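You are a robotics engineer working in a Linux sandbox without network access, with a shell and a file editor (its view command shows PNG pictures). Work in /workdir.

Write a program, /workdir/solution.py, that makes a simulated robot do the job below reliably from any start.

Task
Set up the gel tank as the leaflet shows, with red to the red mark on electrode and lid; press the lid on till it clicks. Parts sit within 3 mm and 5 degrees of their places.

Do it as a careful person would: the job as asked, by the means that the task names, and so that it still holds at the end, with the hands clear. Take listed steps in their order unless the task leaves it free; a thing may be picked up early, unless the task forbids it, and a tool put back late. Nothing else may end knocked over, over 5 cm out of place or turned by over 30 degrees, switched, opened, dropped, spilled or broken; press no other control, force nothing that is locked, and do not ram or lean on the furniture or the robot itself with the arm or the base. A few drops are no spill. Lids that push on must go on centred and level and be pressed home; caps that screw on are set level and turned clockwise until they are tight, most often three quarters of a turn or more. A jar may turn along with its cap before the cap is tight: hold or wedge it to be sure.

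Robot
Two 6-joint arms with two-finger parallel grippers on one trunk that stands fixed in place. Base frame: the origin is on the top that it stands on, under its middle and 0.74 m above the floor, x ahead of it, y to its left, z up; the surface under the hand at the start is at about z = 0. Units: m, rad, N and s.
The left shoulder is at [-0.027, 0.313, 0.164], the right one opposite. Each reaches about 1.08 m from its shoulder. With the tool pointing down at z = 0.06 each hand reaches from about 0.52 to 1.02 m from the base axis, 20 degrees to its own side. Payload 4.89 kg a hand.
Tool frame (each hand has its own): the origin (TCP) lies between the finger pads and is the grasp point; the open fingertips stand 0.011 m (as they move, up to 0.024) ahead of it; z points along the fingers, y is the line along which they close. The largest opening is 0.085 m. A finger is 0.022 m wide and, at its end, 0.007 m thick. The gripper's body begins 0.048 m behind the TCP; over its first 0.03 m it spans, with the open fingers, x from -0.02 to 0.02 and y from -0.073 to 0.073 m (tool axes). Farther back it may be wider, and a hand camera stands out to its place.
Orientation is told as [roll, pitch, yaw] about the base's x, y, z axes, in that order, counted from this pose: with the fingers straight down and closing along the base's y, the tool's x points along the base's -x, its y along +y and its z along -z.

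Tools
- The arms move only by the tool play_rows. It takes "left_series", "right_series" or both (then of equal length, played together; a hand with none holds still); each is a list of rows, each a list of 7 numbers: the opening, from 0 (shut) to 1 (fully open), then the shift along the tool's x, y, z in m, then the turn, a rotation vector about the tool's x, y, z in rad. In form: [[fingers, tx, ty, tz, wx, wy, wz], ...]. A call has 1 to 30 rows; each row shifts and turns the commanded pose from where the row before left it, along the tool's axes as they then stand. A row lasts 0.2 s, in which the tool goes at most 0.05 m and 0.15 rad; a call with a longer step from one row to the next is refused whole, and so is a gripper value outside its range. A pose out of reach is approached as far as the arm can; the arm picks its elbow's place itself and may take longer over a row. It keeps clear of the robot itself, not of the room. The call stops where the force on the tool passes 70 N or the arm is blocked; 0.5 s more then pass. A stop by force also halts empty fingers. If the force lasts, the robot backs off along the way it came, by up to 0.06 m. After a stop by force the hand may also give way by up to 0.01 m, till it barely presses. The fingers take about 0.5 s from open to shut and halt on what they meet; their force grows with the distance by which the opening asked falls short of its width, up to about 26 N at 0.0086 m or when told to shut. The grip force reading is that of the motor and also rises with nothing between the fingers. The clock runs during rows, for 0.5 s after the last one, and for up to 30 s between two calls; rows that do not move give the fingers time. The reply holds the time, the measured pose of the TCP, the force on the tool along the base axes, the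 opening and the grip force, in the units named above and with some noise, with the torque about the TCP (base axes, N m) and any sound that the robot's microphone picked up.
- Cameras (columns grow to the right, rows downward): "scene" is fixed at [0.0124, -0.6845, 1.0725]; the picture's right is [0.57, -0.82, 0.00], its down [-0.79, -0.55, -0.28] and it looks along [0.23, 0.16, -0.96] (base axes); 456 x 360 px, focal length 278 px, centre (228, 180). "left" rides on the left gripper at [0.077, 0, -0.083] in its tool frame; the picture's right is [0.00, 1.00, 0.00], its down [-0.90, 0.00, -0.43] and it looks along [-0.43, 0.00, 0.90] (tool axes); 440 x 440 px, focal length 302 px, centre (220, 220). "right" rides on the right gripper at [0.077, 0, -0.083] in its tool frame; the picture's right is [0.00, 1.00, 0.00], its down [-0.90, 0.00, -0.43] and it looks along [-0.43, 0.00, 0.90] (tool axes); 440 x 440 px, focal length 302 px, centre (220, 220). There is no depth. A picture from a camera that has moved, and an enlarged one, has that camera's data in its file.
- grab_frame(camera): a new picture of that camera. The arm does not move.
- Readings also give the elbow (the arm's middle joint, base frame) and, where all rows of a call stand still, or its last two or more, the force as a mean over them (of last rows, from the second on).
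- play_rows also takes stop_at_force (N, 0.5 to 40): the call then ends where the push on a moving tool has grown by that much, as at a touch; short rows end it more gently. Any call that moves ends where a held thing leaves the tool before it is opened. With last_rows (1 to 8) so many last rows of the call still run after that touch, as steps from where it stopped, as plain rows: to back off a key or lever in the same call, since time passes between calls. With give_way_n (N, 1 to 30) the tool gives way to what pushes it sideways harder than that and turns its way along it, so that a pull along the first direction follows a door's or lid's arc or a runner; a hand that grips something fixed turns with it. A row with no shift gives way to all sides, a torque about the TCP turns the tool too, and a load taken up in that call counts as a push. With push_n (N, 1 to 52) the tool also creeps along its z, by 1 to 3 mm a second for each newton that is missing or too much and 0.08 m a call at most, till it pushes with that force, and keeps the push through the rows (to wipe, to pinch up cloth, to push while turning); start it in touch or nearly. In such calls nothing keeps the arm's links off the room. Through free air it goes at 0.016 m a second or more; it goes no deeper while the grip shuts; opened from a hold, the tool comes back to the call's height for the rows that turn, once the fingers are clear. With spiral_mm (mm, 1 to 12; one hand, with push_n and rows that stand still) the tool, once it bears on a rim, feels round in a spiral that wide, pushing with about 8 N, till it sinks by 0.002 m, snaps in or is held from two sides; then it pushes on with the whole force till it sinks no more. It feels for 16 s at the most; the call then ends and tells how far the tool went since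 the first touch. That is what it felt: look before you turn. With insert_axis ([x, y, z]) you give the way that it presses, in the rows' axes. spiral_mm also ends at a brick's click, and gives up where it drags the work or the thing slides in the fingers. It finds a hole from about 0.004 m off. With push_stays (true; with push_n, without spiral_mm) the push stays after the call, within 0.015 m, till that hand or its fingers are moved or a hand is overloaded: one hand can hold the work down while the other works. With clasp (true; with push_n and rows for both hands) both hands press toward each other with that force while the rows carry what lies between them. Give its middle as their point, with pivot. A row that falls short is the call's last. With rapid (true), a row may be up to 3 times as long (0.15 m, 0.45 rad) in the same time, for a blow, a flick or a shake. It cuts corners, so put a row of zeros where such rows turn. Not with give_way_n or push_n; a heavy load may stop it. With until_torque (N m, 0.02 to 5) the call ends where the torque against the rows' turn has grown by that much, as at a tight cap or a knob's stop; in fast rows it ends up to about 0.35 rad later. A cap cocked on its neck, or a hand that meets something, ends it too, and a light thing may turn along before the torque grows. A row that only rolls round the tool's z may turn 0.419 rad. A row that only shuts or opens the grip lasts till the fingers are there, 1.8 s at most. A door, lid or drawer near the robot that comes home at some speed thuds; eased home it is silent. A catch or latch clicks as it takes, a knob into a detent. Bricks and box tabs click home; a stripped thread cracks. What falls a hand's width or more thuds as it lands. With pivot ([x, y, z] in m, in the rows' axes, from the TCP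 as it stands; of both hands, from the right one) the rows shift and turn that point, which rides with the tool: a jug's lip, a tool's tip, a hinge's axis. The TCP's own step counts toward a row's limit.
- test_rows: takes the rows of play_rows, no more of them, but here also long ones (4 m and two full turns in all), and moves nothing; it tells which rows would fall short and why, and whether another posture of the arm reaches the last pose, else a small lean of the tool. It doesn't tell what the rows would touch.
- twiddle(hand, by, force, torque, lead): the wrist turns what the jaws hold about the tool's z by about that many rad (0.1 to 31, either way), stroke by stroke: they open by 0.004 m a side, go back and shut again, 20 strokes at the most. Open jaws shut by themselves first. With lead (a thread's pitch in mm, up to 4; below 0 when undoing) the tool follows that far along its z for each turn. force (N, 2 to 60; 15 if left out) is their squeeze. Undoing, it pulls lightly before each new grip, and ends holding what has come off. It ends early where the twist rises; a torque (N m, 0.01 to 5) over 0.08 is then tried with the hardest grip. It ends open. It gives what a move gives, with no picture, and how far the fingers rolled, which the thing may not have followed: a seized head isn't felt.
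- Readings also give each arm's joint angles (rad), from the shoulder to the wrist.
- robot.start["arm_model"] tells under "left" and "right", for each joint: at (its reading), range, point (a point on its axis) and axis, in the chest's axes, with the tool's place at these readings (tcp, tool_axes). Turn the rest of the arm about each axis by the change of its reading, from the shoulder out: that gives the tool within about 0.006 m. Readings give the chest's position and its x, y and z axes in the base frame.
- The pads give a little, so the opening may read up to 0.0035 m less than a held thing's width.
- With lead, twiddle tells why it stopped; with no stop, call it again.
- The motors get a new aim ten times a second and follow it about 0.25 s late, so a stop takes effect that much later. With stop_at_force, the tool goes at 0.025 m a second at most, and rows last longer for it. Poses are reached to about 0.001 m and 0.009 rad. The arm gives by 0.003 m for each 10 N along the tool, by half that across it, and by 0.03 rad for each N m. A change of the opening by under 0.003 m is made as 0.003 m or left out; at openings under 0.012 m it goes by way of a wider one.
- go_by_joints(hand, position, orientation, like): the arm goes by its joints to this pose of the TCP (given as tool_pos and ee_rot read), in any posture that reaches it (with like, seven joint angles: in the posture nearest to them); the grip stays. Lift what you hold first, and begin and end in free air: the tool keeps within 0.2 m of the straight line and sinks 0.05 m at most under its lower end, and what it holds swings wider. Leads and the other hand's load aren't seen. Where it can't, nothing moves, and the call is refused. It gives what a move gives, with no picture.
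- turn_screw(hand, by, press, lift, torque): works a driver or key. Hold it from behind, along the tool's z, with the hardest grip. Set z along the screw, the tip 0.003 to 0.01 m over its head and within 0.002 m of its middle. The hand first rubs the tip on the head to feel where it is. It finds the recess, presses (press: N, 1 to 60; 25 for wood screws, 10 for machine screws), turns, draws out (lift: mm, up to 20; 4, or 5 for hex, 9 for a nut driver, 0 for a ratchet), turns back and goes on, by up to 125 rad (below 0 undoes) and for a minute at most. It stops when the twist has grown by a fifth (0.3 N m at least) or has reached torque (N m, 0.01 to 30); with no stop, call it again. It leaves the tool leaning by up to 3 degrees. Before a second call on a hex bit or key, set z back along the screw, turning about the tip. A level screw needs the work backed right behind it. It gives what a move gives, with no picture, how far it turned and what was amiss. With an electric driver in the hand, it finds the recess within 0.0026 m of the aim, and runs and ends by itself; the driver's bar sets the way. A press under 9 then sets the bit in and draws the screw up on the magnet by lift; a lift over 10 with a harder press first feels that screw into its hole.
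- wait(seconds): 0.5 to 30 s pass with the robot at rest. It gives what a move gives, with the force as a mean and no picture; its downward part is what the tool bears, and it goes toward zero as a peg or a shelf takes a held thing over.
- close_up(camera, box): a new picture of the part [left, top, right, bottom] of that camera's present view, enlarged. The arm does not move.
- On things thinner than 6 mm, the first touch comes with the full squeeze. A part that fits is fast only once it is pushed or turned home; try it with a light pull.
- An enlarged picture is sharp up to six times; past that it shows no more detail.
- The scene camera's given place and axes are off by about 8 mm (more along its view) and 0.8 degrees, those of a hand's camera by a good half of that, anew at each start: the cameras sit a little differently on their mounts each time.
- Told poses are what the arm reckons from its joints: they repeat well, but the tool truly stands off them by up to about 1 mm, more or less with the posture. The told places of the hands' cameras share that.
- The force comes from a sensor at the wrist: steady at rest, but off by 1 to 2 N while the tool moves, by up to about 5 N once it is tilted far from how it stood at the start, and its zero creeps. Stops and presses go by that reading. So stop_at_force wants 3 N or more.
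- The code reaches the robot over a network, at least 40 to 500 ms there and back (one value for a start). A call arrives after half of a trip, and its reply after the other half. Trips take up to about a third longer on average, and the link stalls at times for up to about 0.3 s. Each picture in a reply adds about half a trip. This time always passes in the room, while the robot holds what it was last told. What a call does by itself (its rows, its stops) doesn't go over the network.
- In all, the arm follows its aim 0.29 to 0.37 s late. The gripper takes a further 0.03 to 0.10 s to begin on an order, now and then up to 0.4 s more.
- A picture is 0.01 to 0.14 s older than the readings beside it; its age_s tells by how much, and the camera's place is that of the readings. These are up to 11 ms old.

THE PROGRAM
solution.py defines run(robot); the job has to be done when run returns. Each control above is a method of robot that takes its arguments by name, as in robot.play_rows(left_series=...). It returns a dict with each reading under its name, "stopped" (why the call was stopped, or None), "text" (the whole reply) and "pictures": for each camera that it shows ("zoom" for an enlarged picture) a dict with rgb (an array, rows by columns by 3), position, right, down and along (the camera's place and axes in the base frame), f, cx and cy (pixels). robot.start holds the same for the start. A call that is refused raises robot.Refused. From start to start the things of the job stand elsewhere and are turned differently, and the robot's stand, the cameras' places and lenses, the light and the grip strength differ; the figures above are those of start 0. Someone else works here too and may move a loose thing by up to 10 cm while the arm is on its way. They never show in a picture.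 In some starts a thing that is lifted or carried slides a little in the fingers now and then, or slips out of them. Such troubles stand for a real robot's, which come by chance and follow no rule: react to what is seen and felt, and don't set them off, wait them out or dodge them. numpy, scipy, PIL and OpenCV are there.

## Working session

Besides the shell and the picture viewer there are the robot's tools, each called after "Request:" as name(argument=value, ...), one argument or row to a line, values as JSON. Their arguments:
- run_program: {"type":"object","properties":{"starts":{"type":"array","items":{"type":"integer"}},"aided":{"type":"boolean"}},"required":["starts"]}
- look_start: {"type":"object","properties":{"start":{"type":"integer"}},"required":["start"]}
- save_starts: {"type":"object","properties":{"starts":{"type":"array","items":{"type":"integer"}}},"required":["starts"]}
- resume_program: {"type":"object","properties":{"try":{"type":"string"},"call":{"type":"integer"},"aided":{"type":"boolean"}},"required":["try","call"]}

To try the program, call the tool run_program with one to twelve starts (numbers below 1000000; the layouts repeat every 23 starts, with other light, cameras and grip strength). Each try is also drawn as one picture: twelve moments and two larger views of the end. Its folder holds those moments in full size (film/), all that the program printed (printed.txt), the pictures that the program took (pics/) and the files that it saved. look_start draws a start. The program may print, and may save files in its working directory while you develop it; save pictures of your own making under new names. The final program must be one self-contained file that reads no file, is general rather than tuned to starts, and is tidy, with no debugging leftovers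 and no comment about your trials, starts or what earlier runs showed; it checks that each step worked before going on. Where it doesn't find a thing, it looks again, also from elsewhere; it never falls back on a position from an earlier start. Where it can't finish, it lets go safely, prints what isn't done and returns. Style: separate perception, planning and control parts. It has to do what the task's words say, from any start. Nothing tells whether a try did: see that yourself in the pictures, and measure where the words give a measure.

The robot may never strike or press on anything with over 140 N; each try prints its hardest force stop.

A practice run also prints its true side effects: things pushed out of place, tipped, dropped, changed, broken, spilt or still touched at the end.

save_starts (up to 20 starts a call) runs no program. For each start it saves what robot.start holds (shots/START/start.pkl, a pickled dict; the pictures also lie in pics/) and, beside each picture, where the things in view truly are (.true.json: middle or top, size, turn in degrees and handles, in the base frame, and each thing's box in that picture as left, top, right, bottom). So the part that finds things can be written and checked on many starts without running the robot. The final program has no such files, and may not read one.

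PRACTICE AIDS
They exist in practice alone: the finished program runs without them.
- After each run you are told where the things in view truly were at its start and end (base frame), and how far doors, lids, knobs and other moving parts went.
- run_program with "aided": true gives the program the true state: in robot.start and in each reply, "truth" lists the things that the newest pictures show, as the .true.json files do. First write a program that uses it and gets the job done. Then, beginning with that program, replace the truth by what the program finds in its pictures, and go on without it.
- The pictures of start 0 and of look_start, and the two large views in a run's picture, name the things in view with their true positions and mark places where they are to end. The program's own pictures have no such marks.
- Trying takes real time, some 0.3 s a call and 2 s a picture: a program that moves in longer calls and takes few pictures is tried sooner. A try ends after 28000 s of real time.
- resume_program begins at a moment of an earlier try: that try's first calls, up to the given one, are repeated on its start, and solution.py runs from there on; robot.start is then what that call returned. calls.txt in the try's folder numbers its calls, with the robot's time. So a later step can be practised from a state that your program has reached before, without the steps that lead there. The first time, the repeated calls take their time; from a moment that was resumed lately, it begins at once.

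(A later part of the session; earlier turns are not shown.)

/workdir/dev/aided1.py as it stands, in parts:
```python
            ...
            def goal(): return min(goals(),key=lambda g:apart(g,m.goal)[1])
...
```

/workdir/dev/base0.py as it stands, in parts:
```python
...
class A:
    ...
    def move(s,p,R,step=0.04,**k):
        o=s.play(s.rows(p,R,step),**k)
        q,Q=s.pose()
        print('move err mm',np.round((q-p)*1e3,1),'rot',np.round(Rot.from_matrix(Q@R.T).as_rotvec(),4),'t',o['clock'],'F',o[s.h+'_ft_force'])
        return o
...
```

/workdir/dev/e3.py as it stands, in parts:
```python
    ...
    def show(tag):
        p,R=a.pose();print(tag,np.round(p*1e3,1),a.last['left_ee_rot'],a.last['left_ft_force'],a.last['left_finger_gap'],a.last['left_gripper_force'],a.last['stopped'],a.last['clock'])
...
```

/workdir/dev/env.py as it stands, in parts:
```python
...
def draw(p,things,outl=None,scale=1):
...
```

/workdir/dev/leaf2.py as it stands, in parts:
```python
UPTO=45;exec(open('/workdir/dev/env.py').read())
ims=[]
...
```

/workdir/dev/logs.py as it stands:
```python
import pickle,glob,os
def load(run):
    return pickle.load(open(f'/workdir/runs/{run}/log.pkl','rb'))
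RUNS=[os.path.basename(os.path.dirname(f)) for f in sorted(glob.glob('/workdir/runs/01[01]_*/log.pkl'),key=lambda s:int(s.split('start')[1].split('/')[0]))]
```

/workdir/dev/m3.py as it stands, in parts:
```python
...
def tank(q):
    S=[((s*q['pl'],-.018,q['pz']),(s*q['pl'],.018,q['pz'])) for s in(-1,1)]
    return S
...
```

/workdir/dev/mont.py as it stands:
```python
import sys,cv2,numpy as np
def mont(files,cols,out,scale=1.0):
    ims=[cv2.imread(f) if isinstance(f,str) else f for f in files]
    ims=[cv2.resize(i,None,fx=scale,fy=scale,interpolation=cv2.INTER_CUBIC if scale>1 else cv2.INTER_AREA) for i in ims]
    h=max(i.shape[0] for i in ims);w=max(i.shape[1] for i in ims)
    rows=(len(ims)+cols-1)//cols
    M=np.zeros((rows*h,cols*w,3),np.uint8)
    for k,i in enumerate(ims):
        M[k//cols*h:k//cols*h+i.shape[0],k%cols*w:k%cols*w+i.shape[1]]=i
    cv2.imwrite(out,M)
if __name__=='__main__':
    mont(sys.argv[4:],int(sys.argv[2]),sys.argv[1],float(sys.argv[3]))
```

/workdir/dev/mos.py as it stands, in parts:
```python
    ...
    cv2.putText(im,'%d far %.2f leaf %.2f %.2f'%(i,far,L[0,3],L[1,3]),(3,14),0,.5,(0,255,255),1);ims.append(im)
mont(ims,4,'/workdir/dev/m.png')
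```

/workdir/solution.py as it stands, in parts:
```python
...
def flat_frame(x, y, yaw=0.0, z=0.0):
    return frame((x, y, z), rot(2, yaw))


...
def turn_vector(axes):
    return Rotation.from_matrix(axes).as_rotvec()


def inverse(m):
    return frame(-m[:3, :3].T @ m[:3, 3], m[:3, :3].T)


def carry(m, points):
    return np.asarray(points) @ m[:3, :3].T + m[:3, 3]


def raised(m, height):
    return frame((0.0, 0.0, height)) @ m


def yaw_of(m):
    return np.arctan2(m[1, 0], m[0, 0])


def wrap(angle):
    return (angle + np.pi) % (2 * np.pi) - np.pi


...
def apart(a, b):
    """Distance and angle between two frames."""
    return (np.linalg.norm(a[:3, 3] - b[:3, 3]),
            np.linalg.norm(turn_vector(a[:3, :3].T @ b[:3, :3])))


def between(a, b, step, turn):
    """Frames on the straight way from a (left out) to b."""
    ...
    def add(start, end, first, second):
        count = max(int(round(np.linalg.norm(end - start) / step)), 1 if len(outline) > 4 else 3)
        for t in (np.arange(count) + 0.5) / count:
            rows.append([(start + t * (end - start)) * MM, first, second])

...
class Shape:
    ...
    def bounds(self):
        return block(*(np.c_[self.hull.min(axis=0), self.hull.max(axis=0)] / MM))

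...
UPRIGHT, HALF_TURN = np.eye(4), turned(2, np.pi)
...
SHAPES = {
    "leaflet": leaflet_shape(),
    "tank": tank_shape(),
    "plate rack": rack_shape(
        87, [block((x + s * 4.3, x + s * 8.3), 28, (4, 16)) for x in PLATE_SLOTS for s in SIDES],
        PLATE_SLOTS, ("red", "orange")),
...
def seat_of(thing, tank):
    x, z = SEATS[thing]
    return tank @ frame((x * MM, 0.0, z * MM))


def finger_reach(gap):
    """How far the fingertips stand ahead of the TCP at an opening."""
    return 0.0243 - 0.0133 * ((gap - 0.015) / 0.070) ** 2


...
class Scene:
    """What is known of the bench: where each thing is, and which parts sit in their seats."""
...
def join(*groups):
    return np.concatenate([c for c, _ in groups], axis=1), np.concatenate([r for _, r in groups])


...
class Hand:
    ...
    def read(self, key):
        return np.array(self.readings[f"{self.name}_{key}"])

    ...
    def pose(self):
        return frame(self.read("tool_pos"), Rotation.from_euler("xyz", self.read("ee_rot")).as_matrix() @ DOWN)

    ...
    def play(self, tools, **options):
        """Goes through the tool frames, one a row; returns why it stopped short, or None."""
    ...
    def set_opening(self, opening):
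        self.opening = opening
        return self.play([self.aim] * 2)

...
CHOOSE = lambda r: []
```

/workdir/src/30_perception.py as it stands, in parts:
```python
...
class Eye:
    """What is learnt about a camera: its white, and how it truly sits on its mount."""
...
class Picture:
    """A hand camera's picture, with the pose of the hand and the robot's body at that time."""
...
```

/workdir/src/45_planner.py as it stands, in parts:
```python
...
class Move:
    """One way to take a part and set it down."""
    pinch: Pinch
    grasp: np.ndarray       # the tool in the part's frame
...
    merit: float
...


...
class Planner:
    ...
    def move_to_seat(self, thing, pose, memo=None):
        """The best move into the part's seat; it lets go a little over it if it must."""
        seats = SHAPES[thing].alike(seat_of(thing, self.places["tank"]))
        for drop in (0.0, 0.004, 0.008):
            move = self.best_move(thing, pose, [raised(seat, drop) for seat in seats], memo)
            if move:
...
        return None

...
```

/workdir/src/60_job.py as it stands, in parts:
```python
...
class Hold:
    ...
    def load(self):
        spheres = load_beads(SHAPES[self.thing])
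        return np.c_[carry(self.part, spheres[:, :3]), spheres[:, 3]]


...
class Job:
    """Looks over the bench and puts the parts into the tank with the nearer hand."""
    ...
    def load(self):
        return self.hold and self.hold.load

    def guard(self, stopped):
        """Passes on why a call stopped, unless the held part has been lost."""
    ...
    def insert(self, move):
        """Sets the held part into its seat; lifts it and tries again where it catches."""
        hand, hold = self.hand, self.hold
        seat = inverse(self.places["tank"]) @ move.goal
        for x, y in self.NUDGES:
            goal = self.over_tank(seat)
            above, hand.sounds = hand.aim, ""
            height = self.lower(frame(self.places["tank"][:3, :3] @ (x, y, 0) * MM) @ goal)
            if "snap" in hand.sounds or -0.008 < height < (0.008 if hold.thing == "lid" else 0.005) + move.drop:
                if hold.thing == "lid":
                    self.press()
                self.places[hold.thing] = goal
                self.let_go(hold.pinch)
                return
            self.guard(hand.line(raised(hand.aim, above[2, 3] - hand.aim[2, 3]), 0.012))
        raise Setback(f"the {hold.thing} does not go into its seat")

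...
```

```bash
cd /workdir && export OMP_NUM_THREADS=1 OPENBLAS_NUM_THREADS=1; ls src; cat > dev/sub.py <<'E'
def sub(path, old, new, count=1):
    path='/workdir/src/'+path
    s=open(path).read()
    assert s.count(old)>=1, (path, old)
    assert count!=1 or s.count(old)==1, ('many', path, old)
    open(path,'w').write(s.replace(old,new))
E
python3 - <<'E'
import sys;sys.path.insert(0,'dev')
from sub import sub
sub('45_planner.py','''    goal: np.ndarray        # the part's frame when it is let go
    merit: float
''','''    goal: np.ndarray        # the part's frame when it has been set down
    merit: float
    drop: float = 0.0       # how far over that the fingers may have to let go
''')
sub('45_planner.py','''                move.merit -= 2 * drop
                return move
''','''                return Move(move.pinch, move.grasp, raised(move.goal, -drop), move.merit - 2 * drop, drop)
''')
sub('60_job.py','''(0.008 if hold.thing == "lid" else 0.005):''','''(0.008 if hold.thing == "lid" else 0.005) + move.drop:''')
sub('60_job.py','''                self.places[hold.thing] = raised(goal, seat_of(hold.thing, UPRIGHT)[2, 3] - (seat @ UPRIGHT)[2, 3]) \\
                    if goal[2, 2] > 0 else goal
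''','''                self.places[hold.thing] = goal
''')
E
cat > dev/wrap.py <<'E'


# ======================= development wrapper (not part of the final program) =======================
import pickle, sys, time, traceback
np.set_printoptions(precision=1, suppress=True, linewidth=200)
_N = {'gel tank': 'tank', 'gel carrier': 'carrier', 'black electrode plate': 'black electrode',
      'red electrode plate': 'red electrode', 'purple well comb': 'purple comb', 'yellow well comb': 'yellow comb',
      'green well comb': 'green comb', 'safety lid': 'lid', 'gel tank leaflet': 'leaflet', 'casting gate': 'gate'}
_D = dict(log=[], truth=[], job=None, out=None, depth=0, t0=time.process_time(), dropped=set(), calls=0)


def _say(*a):
    j = _D['job']
    _D['out'].write('%6.1f ' % (j.hand.readings['clock'] if j else 0) + ' ' * _D['depth'] + ' '.join(str(x) for x in a) + '\n')
    _D['out'].flush()


def _err(thing, pose):
    mid = carry(pose, SHAPES[thing].bounds[0])
    c = [t for t in _D['truth'] if _N.get(t['name'], '?') in thing and 'rack' not in thing]
    if not c: return ''
    t = min(c, key=lambda t: np.linalg.norm(t['centre'] - mid))
    return 'err %s yaw %.1f/%s tilt %.1f/%s' % ((mid - t['centre']) * 1e3, np.degrees(yaw_of(pose)), t['yaw'],
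                                               np.degrees(np.arccos(np.clip(pose[2, 2], -1, 1))), t['tilt'])


class _Spy:
    def __init__(self, robot): self._r = robot

    def __getattr__(self, k):
        v = getattr(self._r, k)
        if not callable(v) or k == 'Refused': return v

        def call(**kw):
            o = v(**kw); _D['calls'] += 1
            if k in ('grab_frame', 'close_up'): _D['truth'] = o.get('truth', [])
            if o.get('stopped') or o.get('heard') or 'out of reach' in o.get('text', ''):
                h = _D['job'].hand.name
                _say('  #%d' % _D['calls'], k, 'STOP' if o.get('stopped') else '', str(o.get('stopped'))[:110] if o.get('stopped') else o['text'][:150] if not o.get('heard') else '',
                     o.get('heard') or '', 'F', np.array(o[h + '_ft_force']), 'gap', o[h + '_finger_gap'])
            return o
        return call


def _trace(cls, name, show=lambda a, r: ''):
    f = getattr(cls, name)

    def g(self, *a, **k):
        _say('>', name, *[x for x in a if isinstance(x, str)], '#%d' % _D['calls']); _D['depth'] += 1
        try:
            r = f(self, *a, **k)
            s = show(a, r)
            if s: _say('=', s)
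            return r
        except (Setback, Stuck) as e:
            if not hasattr(e, 'told'): _say('!!', type(e).__name__, e); e.told = 1
            raise
        finally:
            _D['depth'] -= 1
    setattr(cls, name, g)


def _move(a, r):
    m, direct = r; j = _D['job']; sh = SHAPES[a[0]]
    return 'direct %s pinch %d merit %.3f drop %s tilt %.0f/%.0f tip %s' % (
        direct, sh.pinches.index(m.pinch), m.merit, m.drop, np.degrees(np.arccos(-(j.places[a[0]] @ m.grasp)[2, 2].clip(-1, 1))),
        np.degrees(np.arccos(-(m.goal @ m.grasp)[2, 2].clip(-1, 1))), carry(m.grasp, (0, 0, finger_reach(m.pinch.width))) * 1e3)


for _n in ('survey', 'install', 'take', 'insert', 'set_down', 'put_back', 'search_for', 'inspect', 'press', 'withdraw'):
    if hasattr(Job, _n): _trace(Job, _n)
_trace(Job, 'plan', _move)
_trace(Job, 'lower', lambda a, r: 'height %.1f' % (r * 1e3))
_trace(Job, 'check_closely', lambda a, r: str(r))
_trace(Job, 'calibrate', lambda a, r: '%s mount %s %s %s' % (r, _D['job'].scene.eye.mount[:3, 3] * 1e3, turn_vector(_D['job'].scene.eye.mount[:3, :3]) * 1e3, _err('tank', _D['job'].places['tank'])))
_trace(Scene, 'hunt', lambda a, r: str(r))
_accept, _in_hand, _picture, _travel, _sits, _fill = Scene.accept, Scene.in_hand, Job.picture, Job.travel, Scene.sits, Scene.fill_rack


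def _a(self, thing, s):
    old = self.places.get(thing); r = _accept(self, thing, s)
    _say('accept' if r else 'REJECT', thing, '%.2f/%d' % (s.support, s.count),
         'moved %.1fmm %.1fdeg' % tuple(np.array(apart(old, s.pose)) * (1e3, 57.3)) if old is not None else 'at %s' % (s.pose[:3, 3] * 1e3), _err(thing, s.pose))
    return r


def _i(self, thing, pinch, guess, pictures):
    s = _in_hand(self, thing, pinch, guess, pictures); d = inverse(guess) @ s.pose; m = SHAPES[thing].bounds[0]
    _say('in hand', thing, '%.2f/%d' % (s.support, s.count), 'shift', (carry(d, m) - m) * 1e3, np.degrees(turn_vector(d[:3, :3])), _err(thing, s.pose))
    return s


def _p(self, points=None):
    p = _picture(self, points); f = sys._getframe(1); tags = []
    while f and len(tags) < 6:
        if f.f_code.co_name not in ('g', '<genexpr>', 'look_round', 'do', 'run'): tags.append(f.f_code.co_name)
        f = f.f_back
    _D['log'].append(dict(tag='<'.join(tags[:3]), jpg=cv2.imencode('.png', p.rgb)[1], focal=p.focal, centre=p.centre, told=p.told, tool=p.tool, gap=p.gap, body=p.body,
                          truth=_D['truth'], places=dict(self.places), seated=list(self.scene.seated), clock=self.hand.readings['clock'], call=_D['calls'],
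                          hold=self.hold and (self.hold.thing, self.hold.part), mount=p.eye.mount, whites=list(p.eye.whites), slack=p.eye.slack))
    _say('pic', len(_D['log']) - 1, tags[0])
    return p


def _t(self, goal):
    if self.hold and self.hold.thing in FORCED and self.hold.thing not in _D['dropped']:
        _D['dropped'].add(self.hold.thing); path = self.planner.path(goal, self.load)
        rs = np.random.default_rng(int(abs(self.focus[0]) * 1e6) + len(_D['dropped']))
        k = int(len(path) * rs.uniform(0, 1) ** 1.5)
        _say('FORCED DROP', self.hold.thing, k, 'of', len(path), path[k][:3, 3] * 1e3)
        frames = [self.hand.aim]
        for tool in path[:k + 1]: frames += between(frames[-1], tool, 0.048, 0.145)
        if len(frames) > 3: self.hand.play(frames[1:-2])
        self.hand.opening = self.hold.pinch.width + 0.015; self.hand.play(frames[-2:] + frames[-1:] * 2)
        self.hand.set_opening(0.0); self.guard(None)
    r = _travel(self, goal)
    if not r: _say('NO TRAVEL to', goal[:3, 3] * 1e3, 'from', self.hand.pose[:3, 3] * 1e3)
    return r


def _s(self, thing):
    r = _sits(self, thing); m = SHAPES[thing].bounds[0]; seat = seat_of(thing, self.places['tank'])
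    _say('sits' if r else 'NOT SEATED', thing, (carry(inverse(seat) @ self.places[thing], m) - m) * 1e3)
    return r


Scene.accept, Scene.in_hand, Job.picture, Job.travel, Scene.sits = _a, _i, _p, _t, _s
_init = Job.__init__


def _new(self, robot):
    _init(self, robot); _D['job'] = self


Job.__init__ = _new
_run = run


def run(robot):
    _D['out'] = open('trace.txt', 'w')
    FORCED[:] = CHOOSE(np.random.default_rng(int(abs(robot.start['pictures']['scene']['position'][0]) * 1e6)))
    try:
        _run(_Spy(robot))
        T = _D['truth']; tank = [t for t in T if t['name'] == 'gel tank']
        if tank:
            base = flat_frame(*tank[0]['centre'][:2], np.radians(tank[0]['yaw']))
            _say('END', [(_N.get(t['name']), (carry(inverse(base), t['centre']) * 1e3).round().tolist(), (t['yaw'] - tank[0]['yaw'] + 90) % 180 - 90, t['tilt']) for t in T if 'leaflet' not in t['name']])
    except Exception:
        _say(traceback.format_exc()); print(traceback.format_exc()[-600:])
    finally:
        _say('cpu %.0f calls %d pics %d' % (time.process_time() - _D['t0'], _D['calls'], len(_D['log'])))
        pickle.dump(_D['log'], open('log.pkl', 'wb'))


FORCED = []
E
cat > dev/build.sh <<'E'
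#!/bin/bash
# usage: build.sh            -> final program
#        build.sh dev [expr] -> with logging wrapper; expr(r) gives the parts to drop on purpose
cd /workdir; cat src/*.py > solution.py
if [ "$1" = dev ]; then cat dev/wrap.py >> solution.py; echo "CHOOSE = lambda r: ${2:-[]}" >> solution.py; fi
python3 -c "exec(open('solution.py').read())" && wc -l solution.py
E
dev/build.sh dev; python3 -m pyflakes solution.py 2>&1 | head
```

```text
00_head.py
10_geometry.py
20_parts.py
30_perception.py
35_scene.py
40_arm.py
45_planner.py
50_hand.py
60_job.py
2146 solution.py
python3.13: No module named pyflakes
```

```bash
cd /workdir && wc src/*.py dev/wrap.py
```

```text
    12     41    325 src/00_head.py
    77    273   2057 src/10_geometry.py
   276   1928  13144 src/20_parts.py
   361   2233  18691 src/30_perception.py
   213   1349  11842 src/35_scene.py
   173   1194   8553 src/40_arm.py
   390   2419  20941 src/45_planner.py
   100    450   4354 src/50_hand.py
   388   1704  16948 src/60_job.py
   155    831   7356 dev/wrap.py
  2145  12422 104211 total
```

Request:
run_program(
  starts=[0,3],
  aided=true,
)

```text
start 0: the program ran to its end; ended at 184 s after 58 calls; force stops 0; side effects: none; picture: runs/013_start0/film.png
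truly, at the start (base frame, m): gel tank middle [0.154, -0.638, 0.024], turned 169.0 degrees; gel carrier middle [0.22, -0.376, 0.018], turned 5.0 degrees; black electrode plate middle [0.29, -0.177, 0.038], turned -90.0 degrees; red electrode plate middle [0.29, -0.219, 0.038], turned -90.0 degrees; casting gate middle [0.29, -0.261, 0.025], turned -90.0 degrees; casting gate middle [0.29, -0.303, 0.025], turned -90.0 degrees; green well comb middle [0.18, -0.842, 0.028], turned -90.0 degrees; purple well comb middle [0.18, -0.8, 0.028], turned -90.0 degrees; safety lid middle [0.402, -0.85, 0.032], turned 16.0 degrees; gel tank leaflet middle [0.535, -0.49, 0.133], turned -89.0 degrees
truly, at the end (base frame, m): gel tank middle [0.154, -0.638, 0.024], turned 169.0 degrees; gel carrier middle [0.22, -0.376, 0.018], turned 5.0 degrees; green well comb middle [0.18, -0.842, 0.028], turned -90.0 degrees; yellow well comb middle [0.18, -0.758, 0.028], turned -90.0 degrees; purple well comb middle [0.18, -0.8, 0.028], turned -90.0 degrees; safety lid middle [0.402, -0.85, 0.032], turned 16.0 degrees; clamp nut middle [0.22, 0.312, 0.12], turned -90.0 degrees; clamp bar middle [0.22, 0.4, 0.105], turned -90.0 degrees; electrode cover middle [0.22, 0.4, 0.1], turned -90.0 degrees
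Stopped: not all things of the job were found.
Seated: [] False

start 3: the program ran to its end; ended at 370 s after 220 calls; force stops 0; side effects: none; picture: runs/013_start3/film.png
truly, at the start (base frame, m): gel tank middle [0.615, 0.258, 0.024], turned 74.0 degrees; gel carrier middle [0.308, 0.047, 0.018], turned -8.0 degrees; black electrode plate middle [0.238, 0.153, 0.038], turned 45.0 degrees; red electrode plate middle [0.268, 0.183, 0.038], turned 45.0 degrees; casting gate middle [0.298, 0.213, 0.025], turned 45.0 degrees; casting gate middle [0.327, 0.242, 0.025], turned 45.0 degrees; green well comb middle [0.786, 0.546, 0.028], turned 45.0 degrees; yellow well comb middle [0.727, 0.486, 0.028], turned 45.0 degrees; purple well comb middle [0.757, 0.516, 0.028], turned 45.0 degrees; safety lid middle [0.61, 0.537, 0.032], turned -129.0 degrees; gel tank leaflet middle [0.364, 0.547, 0.133], turned 50.0 degrees
truly, at the end (base frame, m): gel tank middle [0.615, 0.258, 0.024], turned 74.0 degrees; gel carrier middle [0.615, 0.257, 0.044], turned 74.0 degrees; black electrode plate middle [0.589, 0.163, 0.048], turned 74.0 degrees; red electrode plate middle [0.641, 0.352, 0.048], turned 74.0 degrees; casting gate middle [0.63, 0.313, 0.047], turned 74.0 degrees; casting gate middle [0.6, 0.203, 0.047], turned 74.0 degrees; green well comb middle [0.607, 0.23, 0.054], turned 74.0 degrees; yellow well comb middle [0.614, 0.257, 0.054], turned 74.0 degrees; purple well comb middle [0.622, 0.284, 0.054], turned 75.0 degrees; safety lid middle [0.615, 0.258, 0.072], turned 74.0 degrees; gel tank leaflet middle [0.364, 0.547, 0.133], turned 50.0 degrees
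Seated: ['red electrode', 'black electrode', 'carrier', 'first gate', 'second gate', 'purple comb', 'yellow comb', 'green comb', 'lid'] True
```

```bash
cd /workdir && cat runs/013_start0/trace.txt | cut -c1-170; cat runs/013_start3/trace.txt | cut -c1-190 | grep -v " pic "
```

```text
   1.4 > survey #3
   9.6  pic 0 roam
  15.1  pic 1 roam
  20.3  pic 2 roam
  20.3  accept leaflet 0.50/108 at [ 438.6 -493.7    0.1] 
  20.3  accept tank 0.66/413 at [ 151.8 -638.5   -0.1] err [-2.2 -0.5 -0.1] yaw 168.5/169.0 tilt 0.0/0
  20.3  > calibrate tank #9
  27.4   pic 3 look
  29.2   pic 4 look
  34.5   pic 5 look
  38.5   pic 6 look
  40.6   pic 7 look
  40.6   = True mount [ 0.6 -1.7  4. ] [ -9.4   1.7 -12.1] err [-0.2 -1.9 -0.2] yaw 169.0/169.0 tilt 0.0/0
  40.6  accept leaflet 0.57/124 moved 1.4mm 0.9deg 
  40.6  accept plate rack 0.84/168 at [ 290.1 -242.2   -0.1] 
  40.6  > check_closely plate rack #19
  45.8   pic 8 look
  45.8   accept plate rack 0.56/120 moved 1.0mm 0.4deg 
  45.8   = True
  45.8  accept comb rack 0.75/339 at [ 180.6 -801.9   -0.2] 
  45.8  > check_closely comb rack #21
  52.1   pic 9 look
  52.1   accept comb rack 0.66/75 moved 4.0mm 0.0deg 
  54.5   pic 10 look
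  59.6   pic 11 look
  59.6   = False
  62.9  pic 12 roam
  79.8  pic 13 roam
  94.3  pic 14 roam
 102.8  pic 15 roam
 113.5  pic 16 roam
 122.4  pic 17 roam
 129.0  pic 18 roam
 135.4  pic 19 roam
 147.4  pic 20 roam
 163.6  pic 21 roam
 179.4  pic 22 roam
 179.4  !! Stuck not all things of the job were found
 179.4 > withdraw #56
 179.4  > put_back #56
 183.6  pic 23 look
 183.6 END [('tank', [0.0, 0.0, 24.0], 0.0, 0), ('carrier', [-15.0, -270.0, 18.0], 16.0, 0), ('black electrode', [-46.0, -478.0, 38.0], -79.0, 0), ('red electrode', [-54.
 183.6 cpu 33 calls 58 pics 24
   1.3 > survey #3
  16.6  accept leaflet 0.50/174 at [432.5 493.1  -0. ] err [-4.4  9.1 -0.4] yaw 49.1/50.0 tilt 0.0/0
  16.6  accept tank 0.57/589 at [615.1 259.    0.1] err [0.1 1.  0.1] yaw 74.1/74.0 tilt 0.0/0
  16.6  > calibrate tank #9
  34.0   = True mount [ 1.1  2.  14. ] [ 3.9 -0.9  1.4] err [ 0.5 -0.5  0.4] yaw 74.2/74.0 tilt 0.0/0
  34.0  accept leaflet 0.59/169 moved 6.9mm 0.3deg err [ 0.9  4.7 -0.2] yaw 49.4/50.0 tilt 0.0/0
  34.0  accept plate rack 0.79/152 at [283.5 199.2   0. ] 
  34.0  > check_closely plate rack #19
  39.3   REJECT plate rack 0.38/123 moved 4.0mm 4.9deg 
  42.8   accept plate rack 0.58/191 moved 1.9mm 0.0deg 
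  42.8   = True
  42.8  accept comb rack 0.83/84 at [759.6 514.6   0.1] 
  42.8  > check_closely comb rack #23
  48.6   accept comb rack 0.63/104 moved 1.0mm 0.6deg 
  48.6   = True
  48.6  accept lid 0.71/482 at [611.9 536.6   0. ] err [ 1.9 -0.4  0. ] yaw -129.5/-129.0 tilt 0.0/0
  48.6  > check_closely lid #25
  53.1   accept lid 0.81/189 moved 0.8mm 0.1deg err [ 1.1 -0.7  0.1] yaw -129.6/-129.0 tilt 0.0/0
  53.1   = True
  63.9  accept carrier 0.67/308 at [308.5  46.3   0. ] err [ 0.5 -0.7  0. ] yaw 171.7/-8.0 tilt 0.0/0
  63.9  > check_closely carrier #31
  67.3   accept carrier 0.80/319 moved 1.1mm 0.1deg err [0.6 0.5 0.1] yaw 171.7/-8.0 tilt 0.0/0
  67.3   = True
  67.3 > install red electrode #33
  67.3  > plan red electrode #33
  67.3   = direct True pinch 0 merit 0.070 drop 0.0 tilt 0/0 tip [ 0.  0. 37.]
  67.3  > take red electrode #33
  71.3   accept red electrode 0.84/65 moved 1.1mm 0.1deg err [ 1.   0.7 -0.2] yaw 44.7/45.0 tilt 0.0/0
  81.1  > insert #41
  84.9   in hand red electrode 0.67/101 shift [ 0.4 -0.6  0.7] [ 0.4  0.3 -0.1] err [0.5 0.9 0.4] yaw 73.9/74.0 tilt 0.7/1
  86.9   accept tank 0.89/108 moved 1.1mm 0.1deg err [-0.5 -0.2  0.6] yaw 74.1/74.0 tilt 0.0/0
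  86.9   > lower #45
  88.9      #48 play_rows STOP stopped in row 17 (left hand): the force on the tool changed by as much as was asked; the commanded pose now l  F [0.1 0.3 1. ] gap 0.0082
  93.0    = height 0.5
  97.2  accept red electrode 0.85/62 moved 0.6mm 0.3deg err [0.8 0.6 0.1] yaw 73.9/74.0 tilt 0.2/0
  97.2  sits red electrode [ 0.6 -0.3  0. ]
  97.2 > install black electrode #52
  97.2  > plan black electrode #52
  97.2   = direct True pinch 0 merit 0.069 drop 0.0 tilt 0/0 tip [ 0.  0. 37.]
  97.2  > take black electrode #52
 105.9   accept black electrode 0.85/67 moved 0.2mm 0.2deg err [ 1.9  0.2 -0.2] yaw 44.5/45.0 tilt 0.0/0
 115.5  > insert #60
 119.0   in hand black electrode 0.73/103 shift [ 0.2 -0.6  1.1] [-0.7  0.2  0.1] err [1.4 0.1 0.8] yaw 74.1/74.0 tilt 0.5/0
 121.0   accept tank 0.89/105 moved 2.2mm 0.0deg err [ 1.7 -0.4  0.7] yaw 74.1/74.0 tilt 0.0/0
 121.0   > lower #64
 123.0      #67 play_rows STOP stopped in row 17 (left hand): the force on the tool changed by as much as was asked; the commanded pose now l  F [0.1 0.1 0.6] gap 0.0082
 127.2    = height 0.6
 131.5  accept black electrode 0.85/62 moved 0.4mm 0.4deg err [0.8 0.3 0.6] yaw 73.8/74.0 tilt 0.1/0
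 131.5  sits black electrode [-0.1  0.1  0.4]
 131.5 > install carrier #71
 131.5  > plan carrier #71
 131.5   = direct True pinch 0 merit 0.068 drop 0.0 tilt 0/0 tip [-0.  0. 24.]
 131.5  > take carrier #71
 136.6   accept carrier 0.75/351 moved 0.6mm 0.0deg err [0.6 0.4 0.7] yaw 171.7/-8.0 tilt 0.0/0
 146.9  > insert #79
 151.2   in hand carrier 0.78/315 shift [0.8 1.3 0.5] [-0.2  0.1 -0.2] err [1.4 0.5 1.8] yaw -105.9/74.0 tilt 0.2/0
 152.9   accept tank 0.87/48 moved 1.2mm 0.1deg err [ 0.6 -0.   0.7] yaw 74.2/74.0 tilt 0.0/0
 152.9   > lower #82
 154.9      #85 play_rows STOP stopped in row 14 (left hand): the force on the tool changed by as much as was asked; the commanded pose now l  F [0.2 0.4 1.1] gap 0.0561
 158.4    = height 0.9
 162.6  accept carrier 0.85/346 moved 1.1mm 0.5deg err [ 1.4 -0.5  1.5] yaw -105.6/75.0 tilt 0.4/0
 162.6  sits carrier [-0.5  0.1  0.9]
 162.6 > install first gate #89
 162.6  > plan first gate #89
 162.6   = direct True pinch 0 merit 0.071 drop 0.0 tilt 0/0 tip [ 0.   0.  22.5]
 162.6  > take first gate #89
 169.8   accept first gate 0.96/47 moved 0.3mm 0.0deg err [ 1.1 -0.5  0.3] yaw 44.7/45.0 tilt 0.0/0
 179.7  > insert #97
 183.1   in hand first gate 0.91/67 shift [ 0.2 -0.6  1.2] [-0.5  0.1 -0. ] err [1.7 0.1 1.1] yaw 74.2/74.0 tilt 0.5/0
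 185.1   accept tank 0.73/85 moved 0.5mm 0.0deg err [ 0.8 -0.5  0.8] yaw 74.2/74.0 tilt 0.0/0
 185.1   > lower #101
 187.2      #104 play_rows STOP stopped in row 18 (left hand): the force on the tool changed by as much as was asked; the commanded pose now l  F [0.7 0.5 1.2] gap 0.0061
 191.5    = height 0.3
 195.7  accept first gate 0.99/44 moved 0.2mm 0.2deg err [ 1.4 -0.1  0.9] yaw 74.1/74.0 tilt 0.2/0
 195.7  sits first gate [0.2 0.1 0.1]
 195.7 > install second gate #108
 195.7  > plan second gate #108
 195.7   = direct True pinch 0 merit 0.071 drop 0.0 tilt 0/0 tip [ 0.  -5.  22.5]
 195.7  > take second gate #108
 201.1   accept second gate 0.97/47 moved 0.5mm 0.0deg err [1.9 0.3 0.3] yaw 44.7/45.0 tilt 0.0/0
 210.8  > insert #116
 213.5   in hand second gate 0.94/55 shift [ 0.5 -0.1  1.3] [-0.4  0.  -0. ] err [1.2 0.7 1.1] yaw 74.3/74.0 tilt 0.7/0
 215.5   accept tank 0.61/45 moved 0.5mm 0.0deg err [ 1.2 -0.2  0.8] yaw 74.2/74.0 tilt 0.0/0
 215.5   > lower #120
 217.5      #123 play_rows STOP stopped in row 18 (left hand): the force on the tool changed by as much as was asked; the commanded pose now l  F [0.1 0.3 0.9] gap 0.0061
 221.8    = height 0.5
 225.9  accept second gate 0.99/44 moved 0.3mm 0.3deg err [0.7 0.  1. ] yaw 74.1/74.0 tilt 0.3/0
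 225.9  sits second gate [ 0.4 -0.   0.2]
 225.9 > install purple comb #127
 225.9  > plan purple comb #127
 225.9   = direct True pinch 0 merit 0.072 drop 0.0 tilt 0/0 tip [ 0.  -0.  21.5]
 225.9  > take purple comb #127
 231.4   accept purple comb 0.94/47 moved 1.0mm 0.2deg err [ 1.2 -0.1  0.1] yaw 44.7/45.0 tilt 0.0/0
 241.1  > insert #135
 243.8   in hand purple comb 0.90/49 shift [0.5 0.3 0.3] [ 0.4  0.  -0. ] err [ 1.3 -0.1  0.3] yaw 74.1/74.0 tilt 0.5/0
 245.8   accept tank 0.91/53 moved 0.5mm 0.1deg err [ 0.7 -0.4  0.8] yaw 74.2/74.0 tilt 0.0/0
 245.8   > lower #139
 247.8      #142 play_rows STOP stopped in row 12 (left hand): the force on the tool changed by as much as was asked; the commanded pose now l  F [0.9 0.4 0.8] gap 0.0048
 250.9    = height 21.6
 253.6   in hand purple comb 0.92/49 shift [-0.   0.3  0.2] [ 0.6  0.  -0. ] err [1.3 0.  0.9] yaw 74.1/74.0 tilt 0.5/1
 255.7   accept tank 0.85/56 moved 0.3mm 0.0deg err [ 1.  -0.3  0.8] yaw 74.2/74.0 tilt 0.0/0
 255.7   > lower #147
 257.6      #150 play_rows STOP stopped in row 17 (left hand): the force on the tool changed by as much as was asked; the commanded pose now l  F [0.5 0.5 0.6] gap 0.0048
 261.8    = height 0.4
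 266.0  accept purple comb 0.94/47 moved 0.4mm 0.2deg err [ 1.7 -0.4  0.5] yaw 74.4/75.0 tilt 0.1/0
 266.0  sits purple comb [-0.  -0.1 -0.4]
 266.0 > install yellow comb #154
 266.0  > plan yellow comb #154
 266.0   = direct True pinch 0 merit 0.072 drop 0.0 tilt 0/0 tip [ 0.  -0.  21.5]
 266.0  > take yellow comb #154
 270.4   accept yellow comb 0.96/47 moved 1.0mm 0.3deg err [1.2 0.4 0.1] yaw 44.8/45.0 tilt 0.0/0
 280.2  > insert #162
 282.8   in hand yellow comb 0.87/47 shift [ 0.4 -0.6  1.2] [ 1.1  0.  -0. ] err [ 1.5 -0.4  1.1] yaw 74.3/74.0 tilt 1.0/0
 284.8   accept tank 0.86/59 moved 0.3mm 0.0deg err [ 1.2 -0.5  0.8] yaw 74.2/74.0 tilt 0.0/0
 284.8   > lower #166
 286.8      #169 play_rows STOP stopped in row 19 (left hand): the force on the tool changed by as much as was asked; the commanded pose now l  F [0.6 0.7 0.6] gap 0.0048
 291.4    = height 0.7
 295.6  accept yellow comb 0.96/47 moved 0.6mm 0.4deg err [1.1 0.4 0.2] yaw 74.1/74.0 tilt 0.3/0
 295.6  sits yellow comb [-0.1  0.  -0.6]
 295.6 > install green comb #173
 295.6  > plan green comb #173
 295.6   = direct True pinch 0 merit 0.071 drop 0.0 tilt 0/0 tip [ 0.   5.  21.5]
 295.6  > take green comb #173
 300.6   accept green comb 0.95/47 moved 1.1mm 0.2deg err [ 1.9 -0.7  0.1] yaw 44.7/45.0 tilt 0.0/0
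 310.3  > insert #181
 313.6   in hand green comb 0.76/44 shift [0.5 0.4 0.2] [ 0.2 -0.  -0. ] err [ 1.8 -0.1  0.4] yaw 74.1/74.0 tilt 0.4/0
 315.6   accept tank 0.92/56 moved 0.3mm 0.1deg err [ 1.1 -0.7  0.8] yaw 74.1/74.0 tilt 0.0/0
 315.6   > lower #185
 317.6      #188 play_rows STOP stopped in row 19 (left hand): the force on the tool changed by as much as was asked; the commanded pose now l  F [0.7 0.5 1.1] gap 0.0048
 322.1    = height 0.2
 326.4  accept green comb 0.95/47 moved 0.4mm 0.5deg err [1.4 0.1 0.5] yaw 74.0/74.0 tilt 0.4/0
 326.4  sits green comb [-0.2 -0.1 -0.3]
 326.4 > inspect #192
 331.8  accept tank 0.85/169 moved 0.2mm 0.1deg err [ 1.1 -0.7  0.6] yaw 74.2/74.0 tilt 0.0/0
 331.8  accept red electrode 0.82/152 moved 0.8mm 0.3deg err [ 2.3  0.3 -0.7] yaw 73.8/74.0 tilt 0.1/0
 331.8  sits red electrode [ 0.8 -0.3 -0.7]
 331.8  accept black electrode 0.78/148 moved 0.7mm 0.6deg err [ 0.3 -0.3  0. ] yaw 74.0/74.0 tilt 0.6/0
 331.8  sits black electrode [-0.3  0.  -0.1]
 331.8  accept carrier 0.77/464 moved 1.3mm 0.6deg err [ 0.9 -0.4  0.2] yaw -106.1/74.0 tilt 0.8/0
 331.8  sits carrier [-0.8  0.  -0.4]
 331.8  accept first gate 0.82/158 moved 1.0mm 0.9deg err [ 2.3 -0.   0.2] yaw 74.0/74.0 tilt 0.7/0
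 331.8  sits first gate [ 0.7 -0.4 -0.3]
 331.8  accept second gate 0.85/88 moved 0.7mm 0.3deg err [ 0.8 -0.1  0.3] yaw 73.8/74.0 tilt 0.3/0
 331.8  sits second gate [ 0.8 -0.1 -0.3]
 331.8  accept purple comb 0.70/173 moved 0.6mm 0.6deg err [2.1 0.5 0.1] yaw 74.6/75.0 tilt 0.5/0
 331.8  sits purple comb [ 0.3 -0.2 -0.4]
 331.8  accept yellow comb 0.76/169 moved 0.5mm 0.6deg err [ 2.1 -0.   0.2] yaw 74.1/74.0 tilt 0.3/0
 331.8  sits yellow comb [-0.3 -0.  -0.3]
 331.8  accept green comb 0.66/156 moved 0.3mm 0.1deg err [1.3 0.  0.3] yaw 74.0/74.0 tilt 0.4/0
 331.8  sits green comb [-0.3  0.1 -0.3]
 331.8 > install lid #196
 331.8  > plan lid #196
 331.8   = direct True pinch 0 merit 0.069 drop 0.0 tilt 0/0 tip [ 0.  0. 49.]
 331.8  > take lid #196
 336.3   accept lid 0.84/123 moved 0.6mm 0.0deg err [ 1.1 -0.   0.2] yaw -129.6/-129.0 tilt 0.0/0
 346.0  > insert #204
 351.6   in hand lid 0.79/73 shift [ 1.  -1.   0.4] [-0.  -0.4 -0.1] err [ 1.1 -0.   0.7] yaw 74.3/75.0 tilt 0.4/0
 353.2   accept tank 0.85/131 moved 0.7mm 0.0deg err [ 0.7 -0.1  0.6] yaw 74.2/74.0 tilt 0.0/0
 353.2   > lower #207
 355.2      #210 play_rows STOP stopped in row 18 (left hand): the force on the tool changed by as much as was asked; the commanded pose now l  F [0.6 1.  0.9] gap 0.0139
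 359.5    = height 1.5
 359.5   > press #210
 363.4      #215 play_rows   snap F [-5.4  1.2 15.2] gap 0.0139
 368.6 > withdraw #218
 368.6  > put_back #218
 370.0 END [('tank', [0.0, 0.0, 24.0], 0.0, 0), ('carrier', [-1.0, -0.0, 44.0], 0.0, 0), ('black electrode', [-98.0, -1.0, 48.0], 0.0, 0), ('red electrode', [98.0, 1.0, 48.0], 0.0, 0), ('gat
 370.0 cpu 30 calls 220 pics 53
```

```bash
cd /workdir && export OMP_NUM_THREADS=1 OPENBLAS_NUM_THREADS=1; cat >> dev/env.py <<'E'
def pic(e):
    eye=Eye();eye.whites,eye.mount,eye.slack=e['whites'],e['mount'],e['slack'];T=e['told']
    shot=dict(rgb=cv2.imdecode(e['jpg'],1),f=e['focal'],cx=e['centre'][0]+.5,cy=e['centre'][1]+.5,position=T[:3,3],right=T[:3,0],down=T[:3,1],along=T[:3,2])
    return Picture(shot,eye,e['tool'],e['gap'],e['body'])
def scene_of(e):
    s=Scene();s.eye=pic(e).eye;s.places.update(e['places']);s.seated=list(e['seated']);return s
E
cat > dev/show.py <<'E'
UPTO=60;exec(open('/workdir/dev/env.py').read())
L=load(sys.argv[1]);ims=[]
for i in eval(sys.argv[2]):
    e=L[i];p=pic(e);T=dict(L[min(i+1,len(L)-1)]['places'])
    if e['hold']: T[e['hold'][0]]=e['tool']@e['hold'][1]
    im=draw(p,T if len(sys.argv)<6 else {},scale=440/p.rgb.shape[0]*float(sys.argv[4]) if len(sys.argv)>4 else 440/p.rgb.shape[0])
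    cv2.putText(im,f"{i} {e['tag']}",(3,14),0,0.45,(0,0,255),1);ims.append(im)
mont(ims,int(sys.argv[3]) if len(sys.argv)>3 else 4,'/workdir/dev/m.png')
E
python3 dev/show.py 013_start0 "[7,8,9,10,11,12]" 3 1.2
```

```text
(no output)
```

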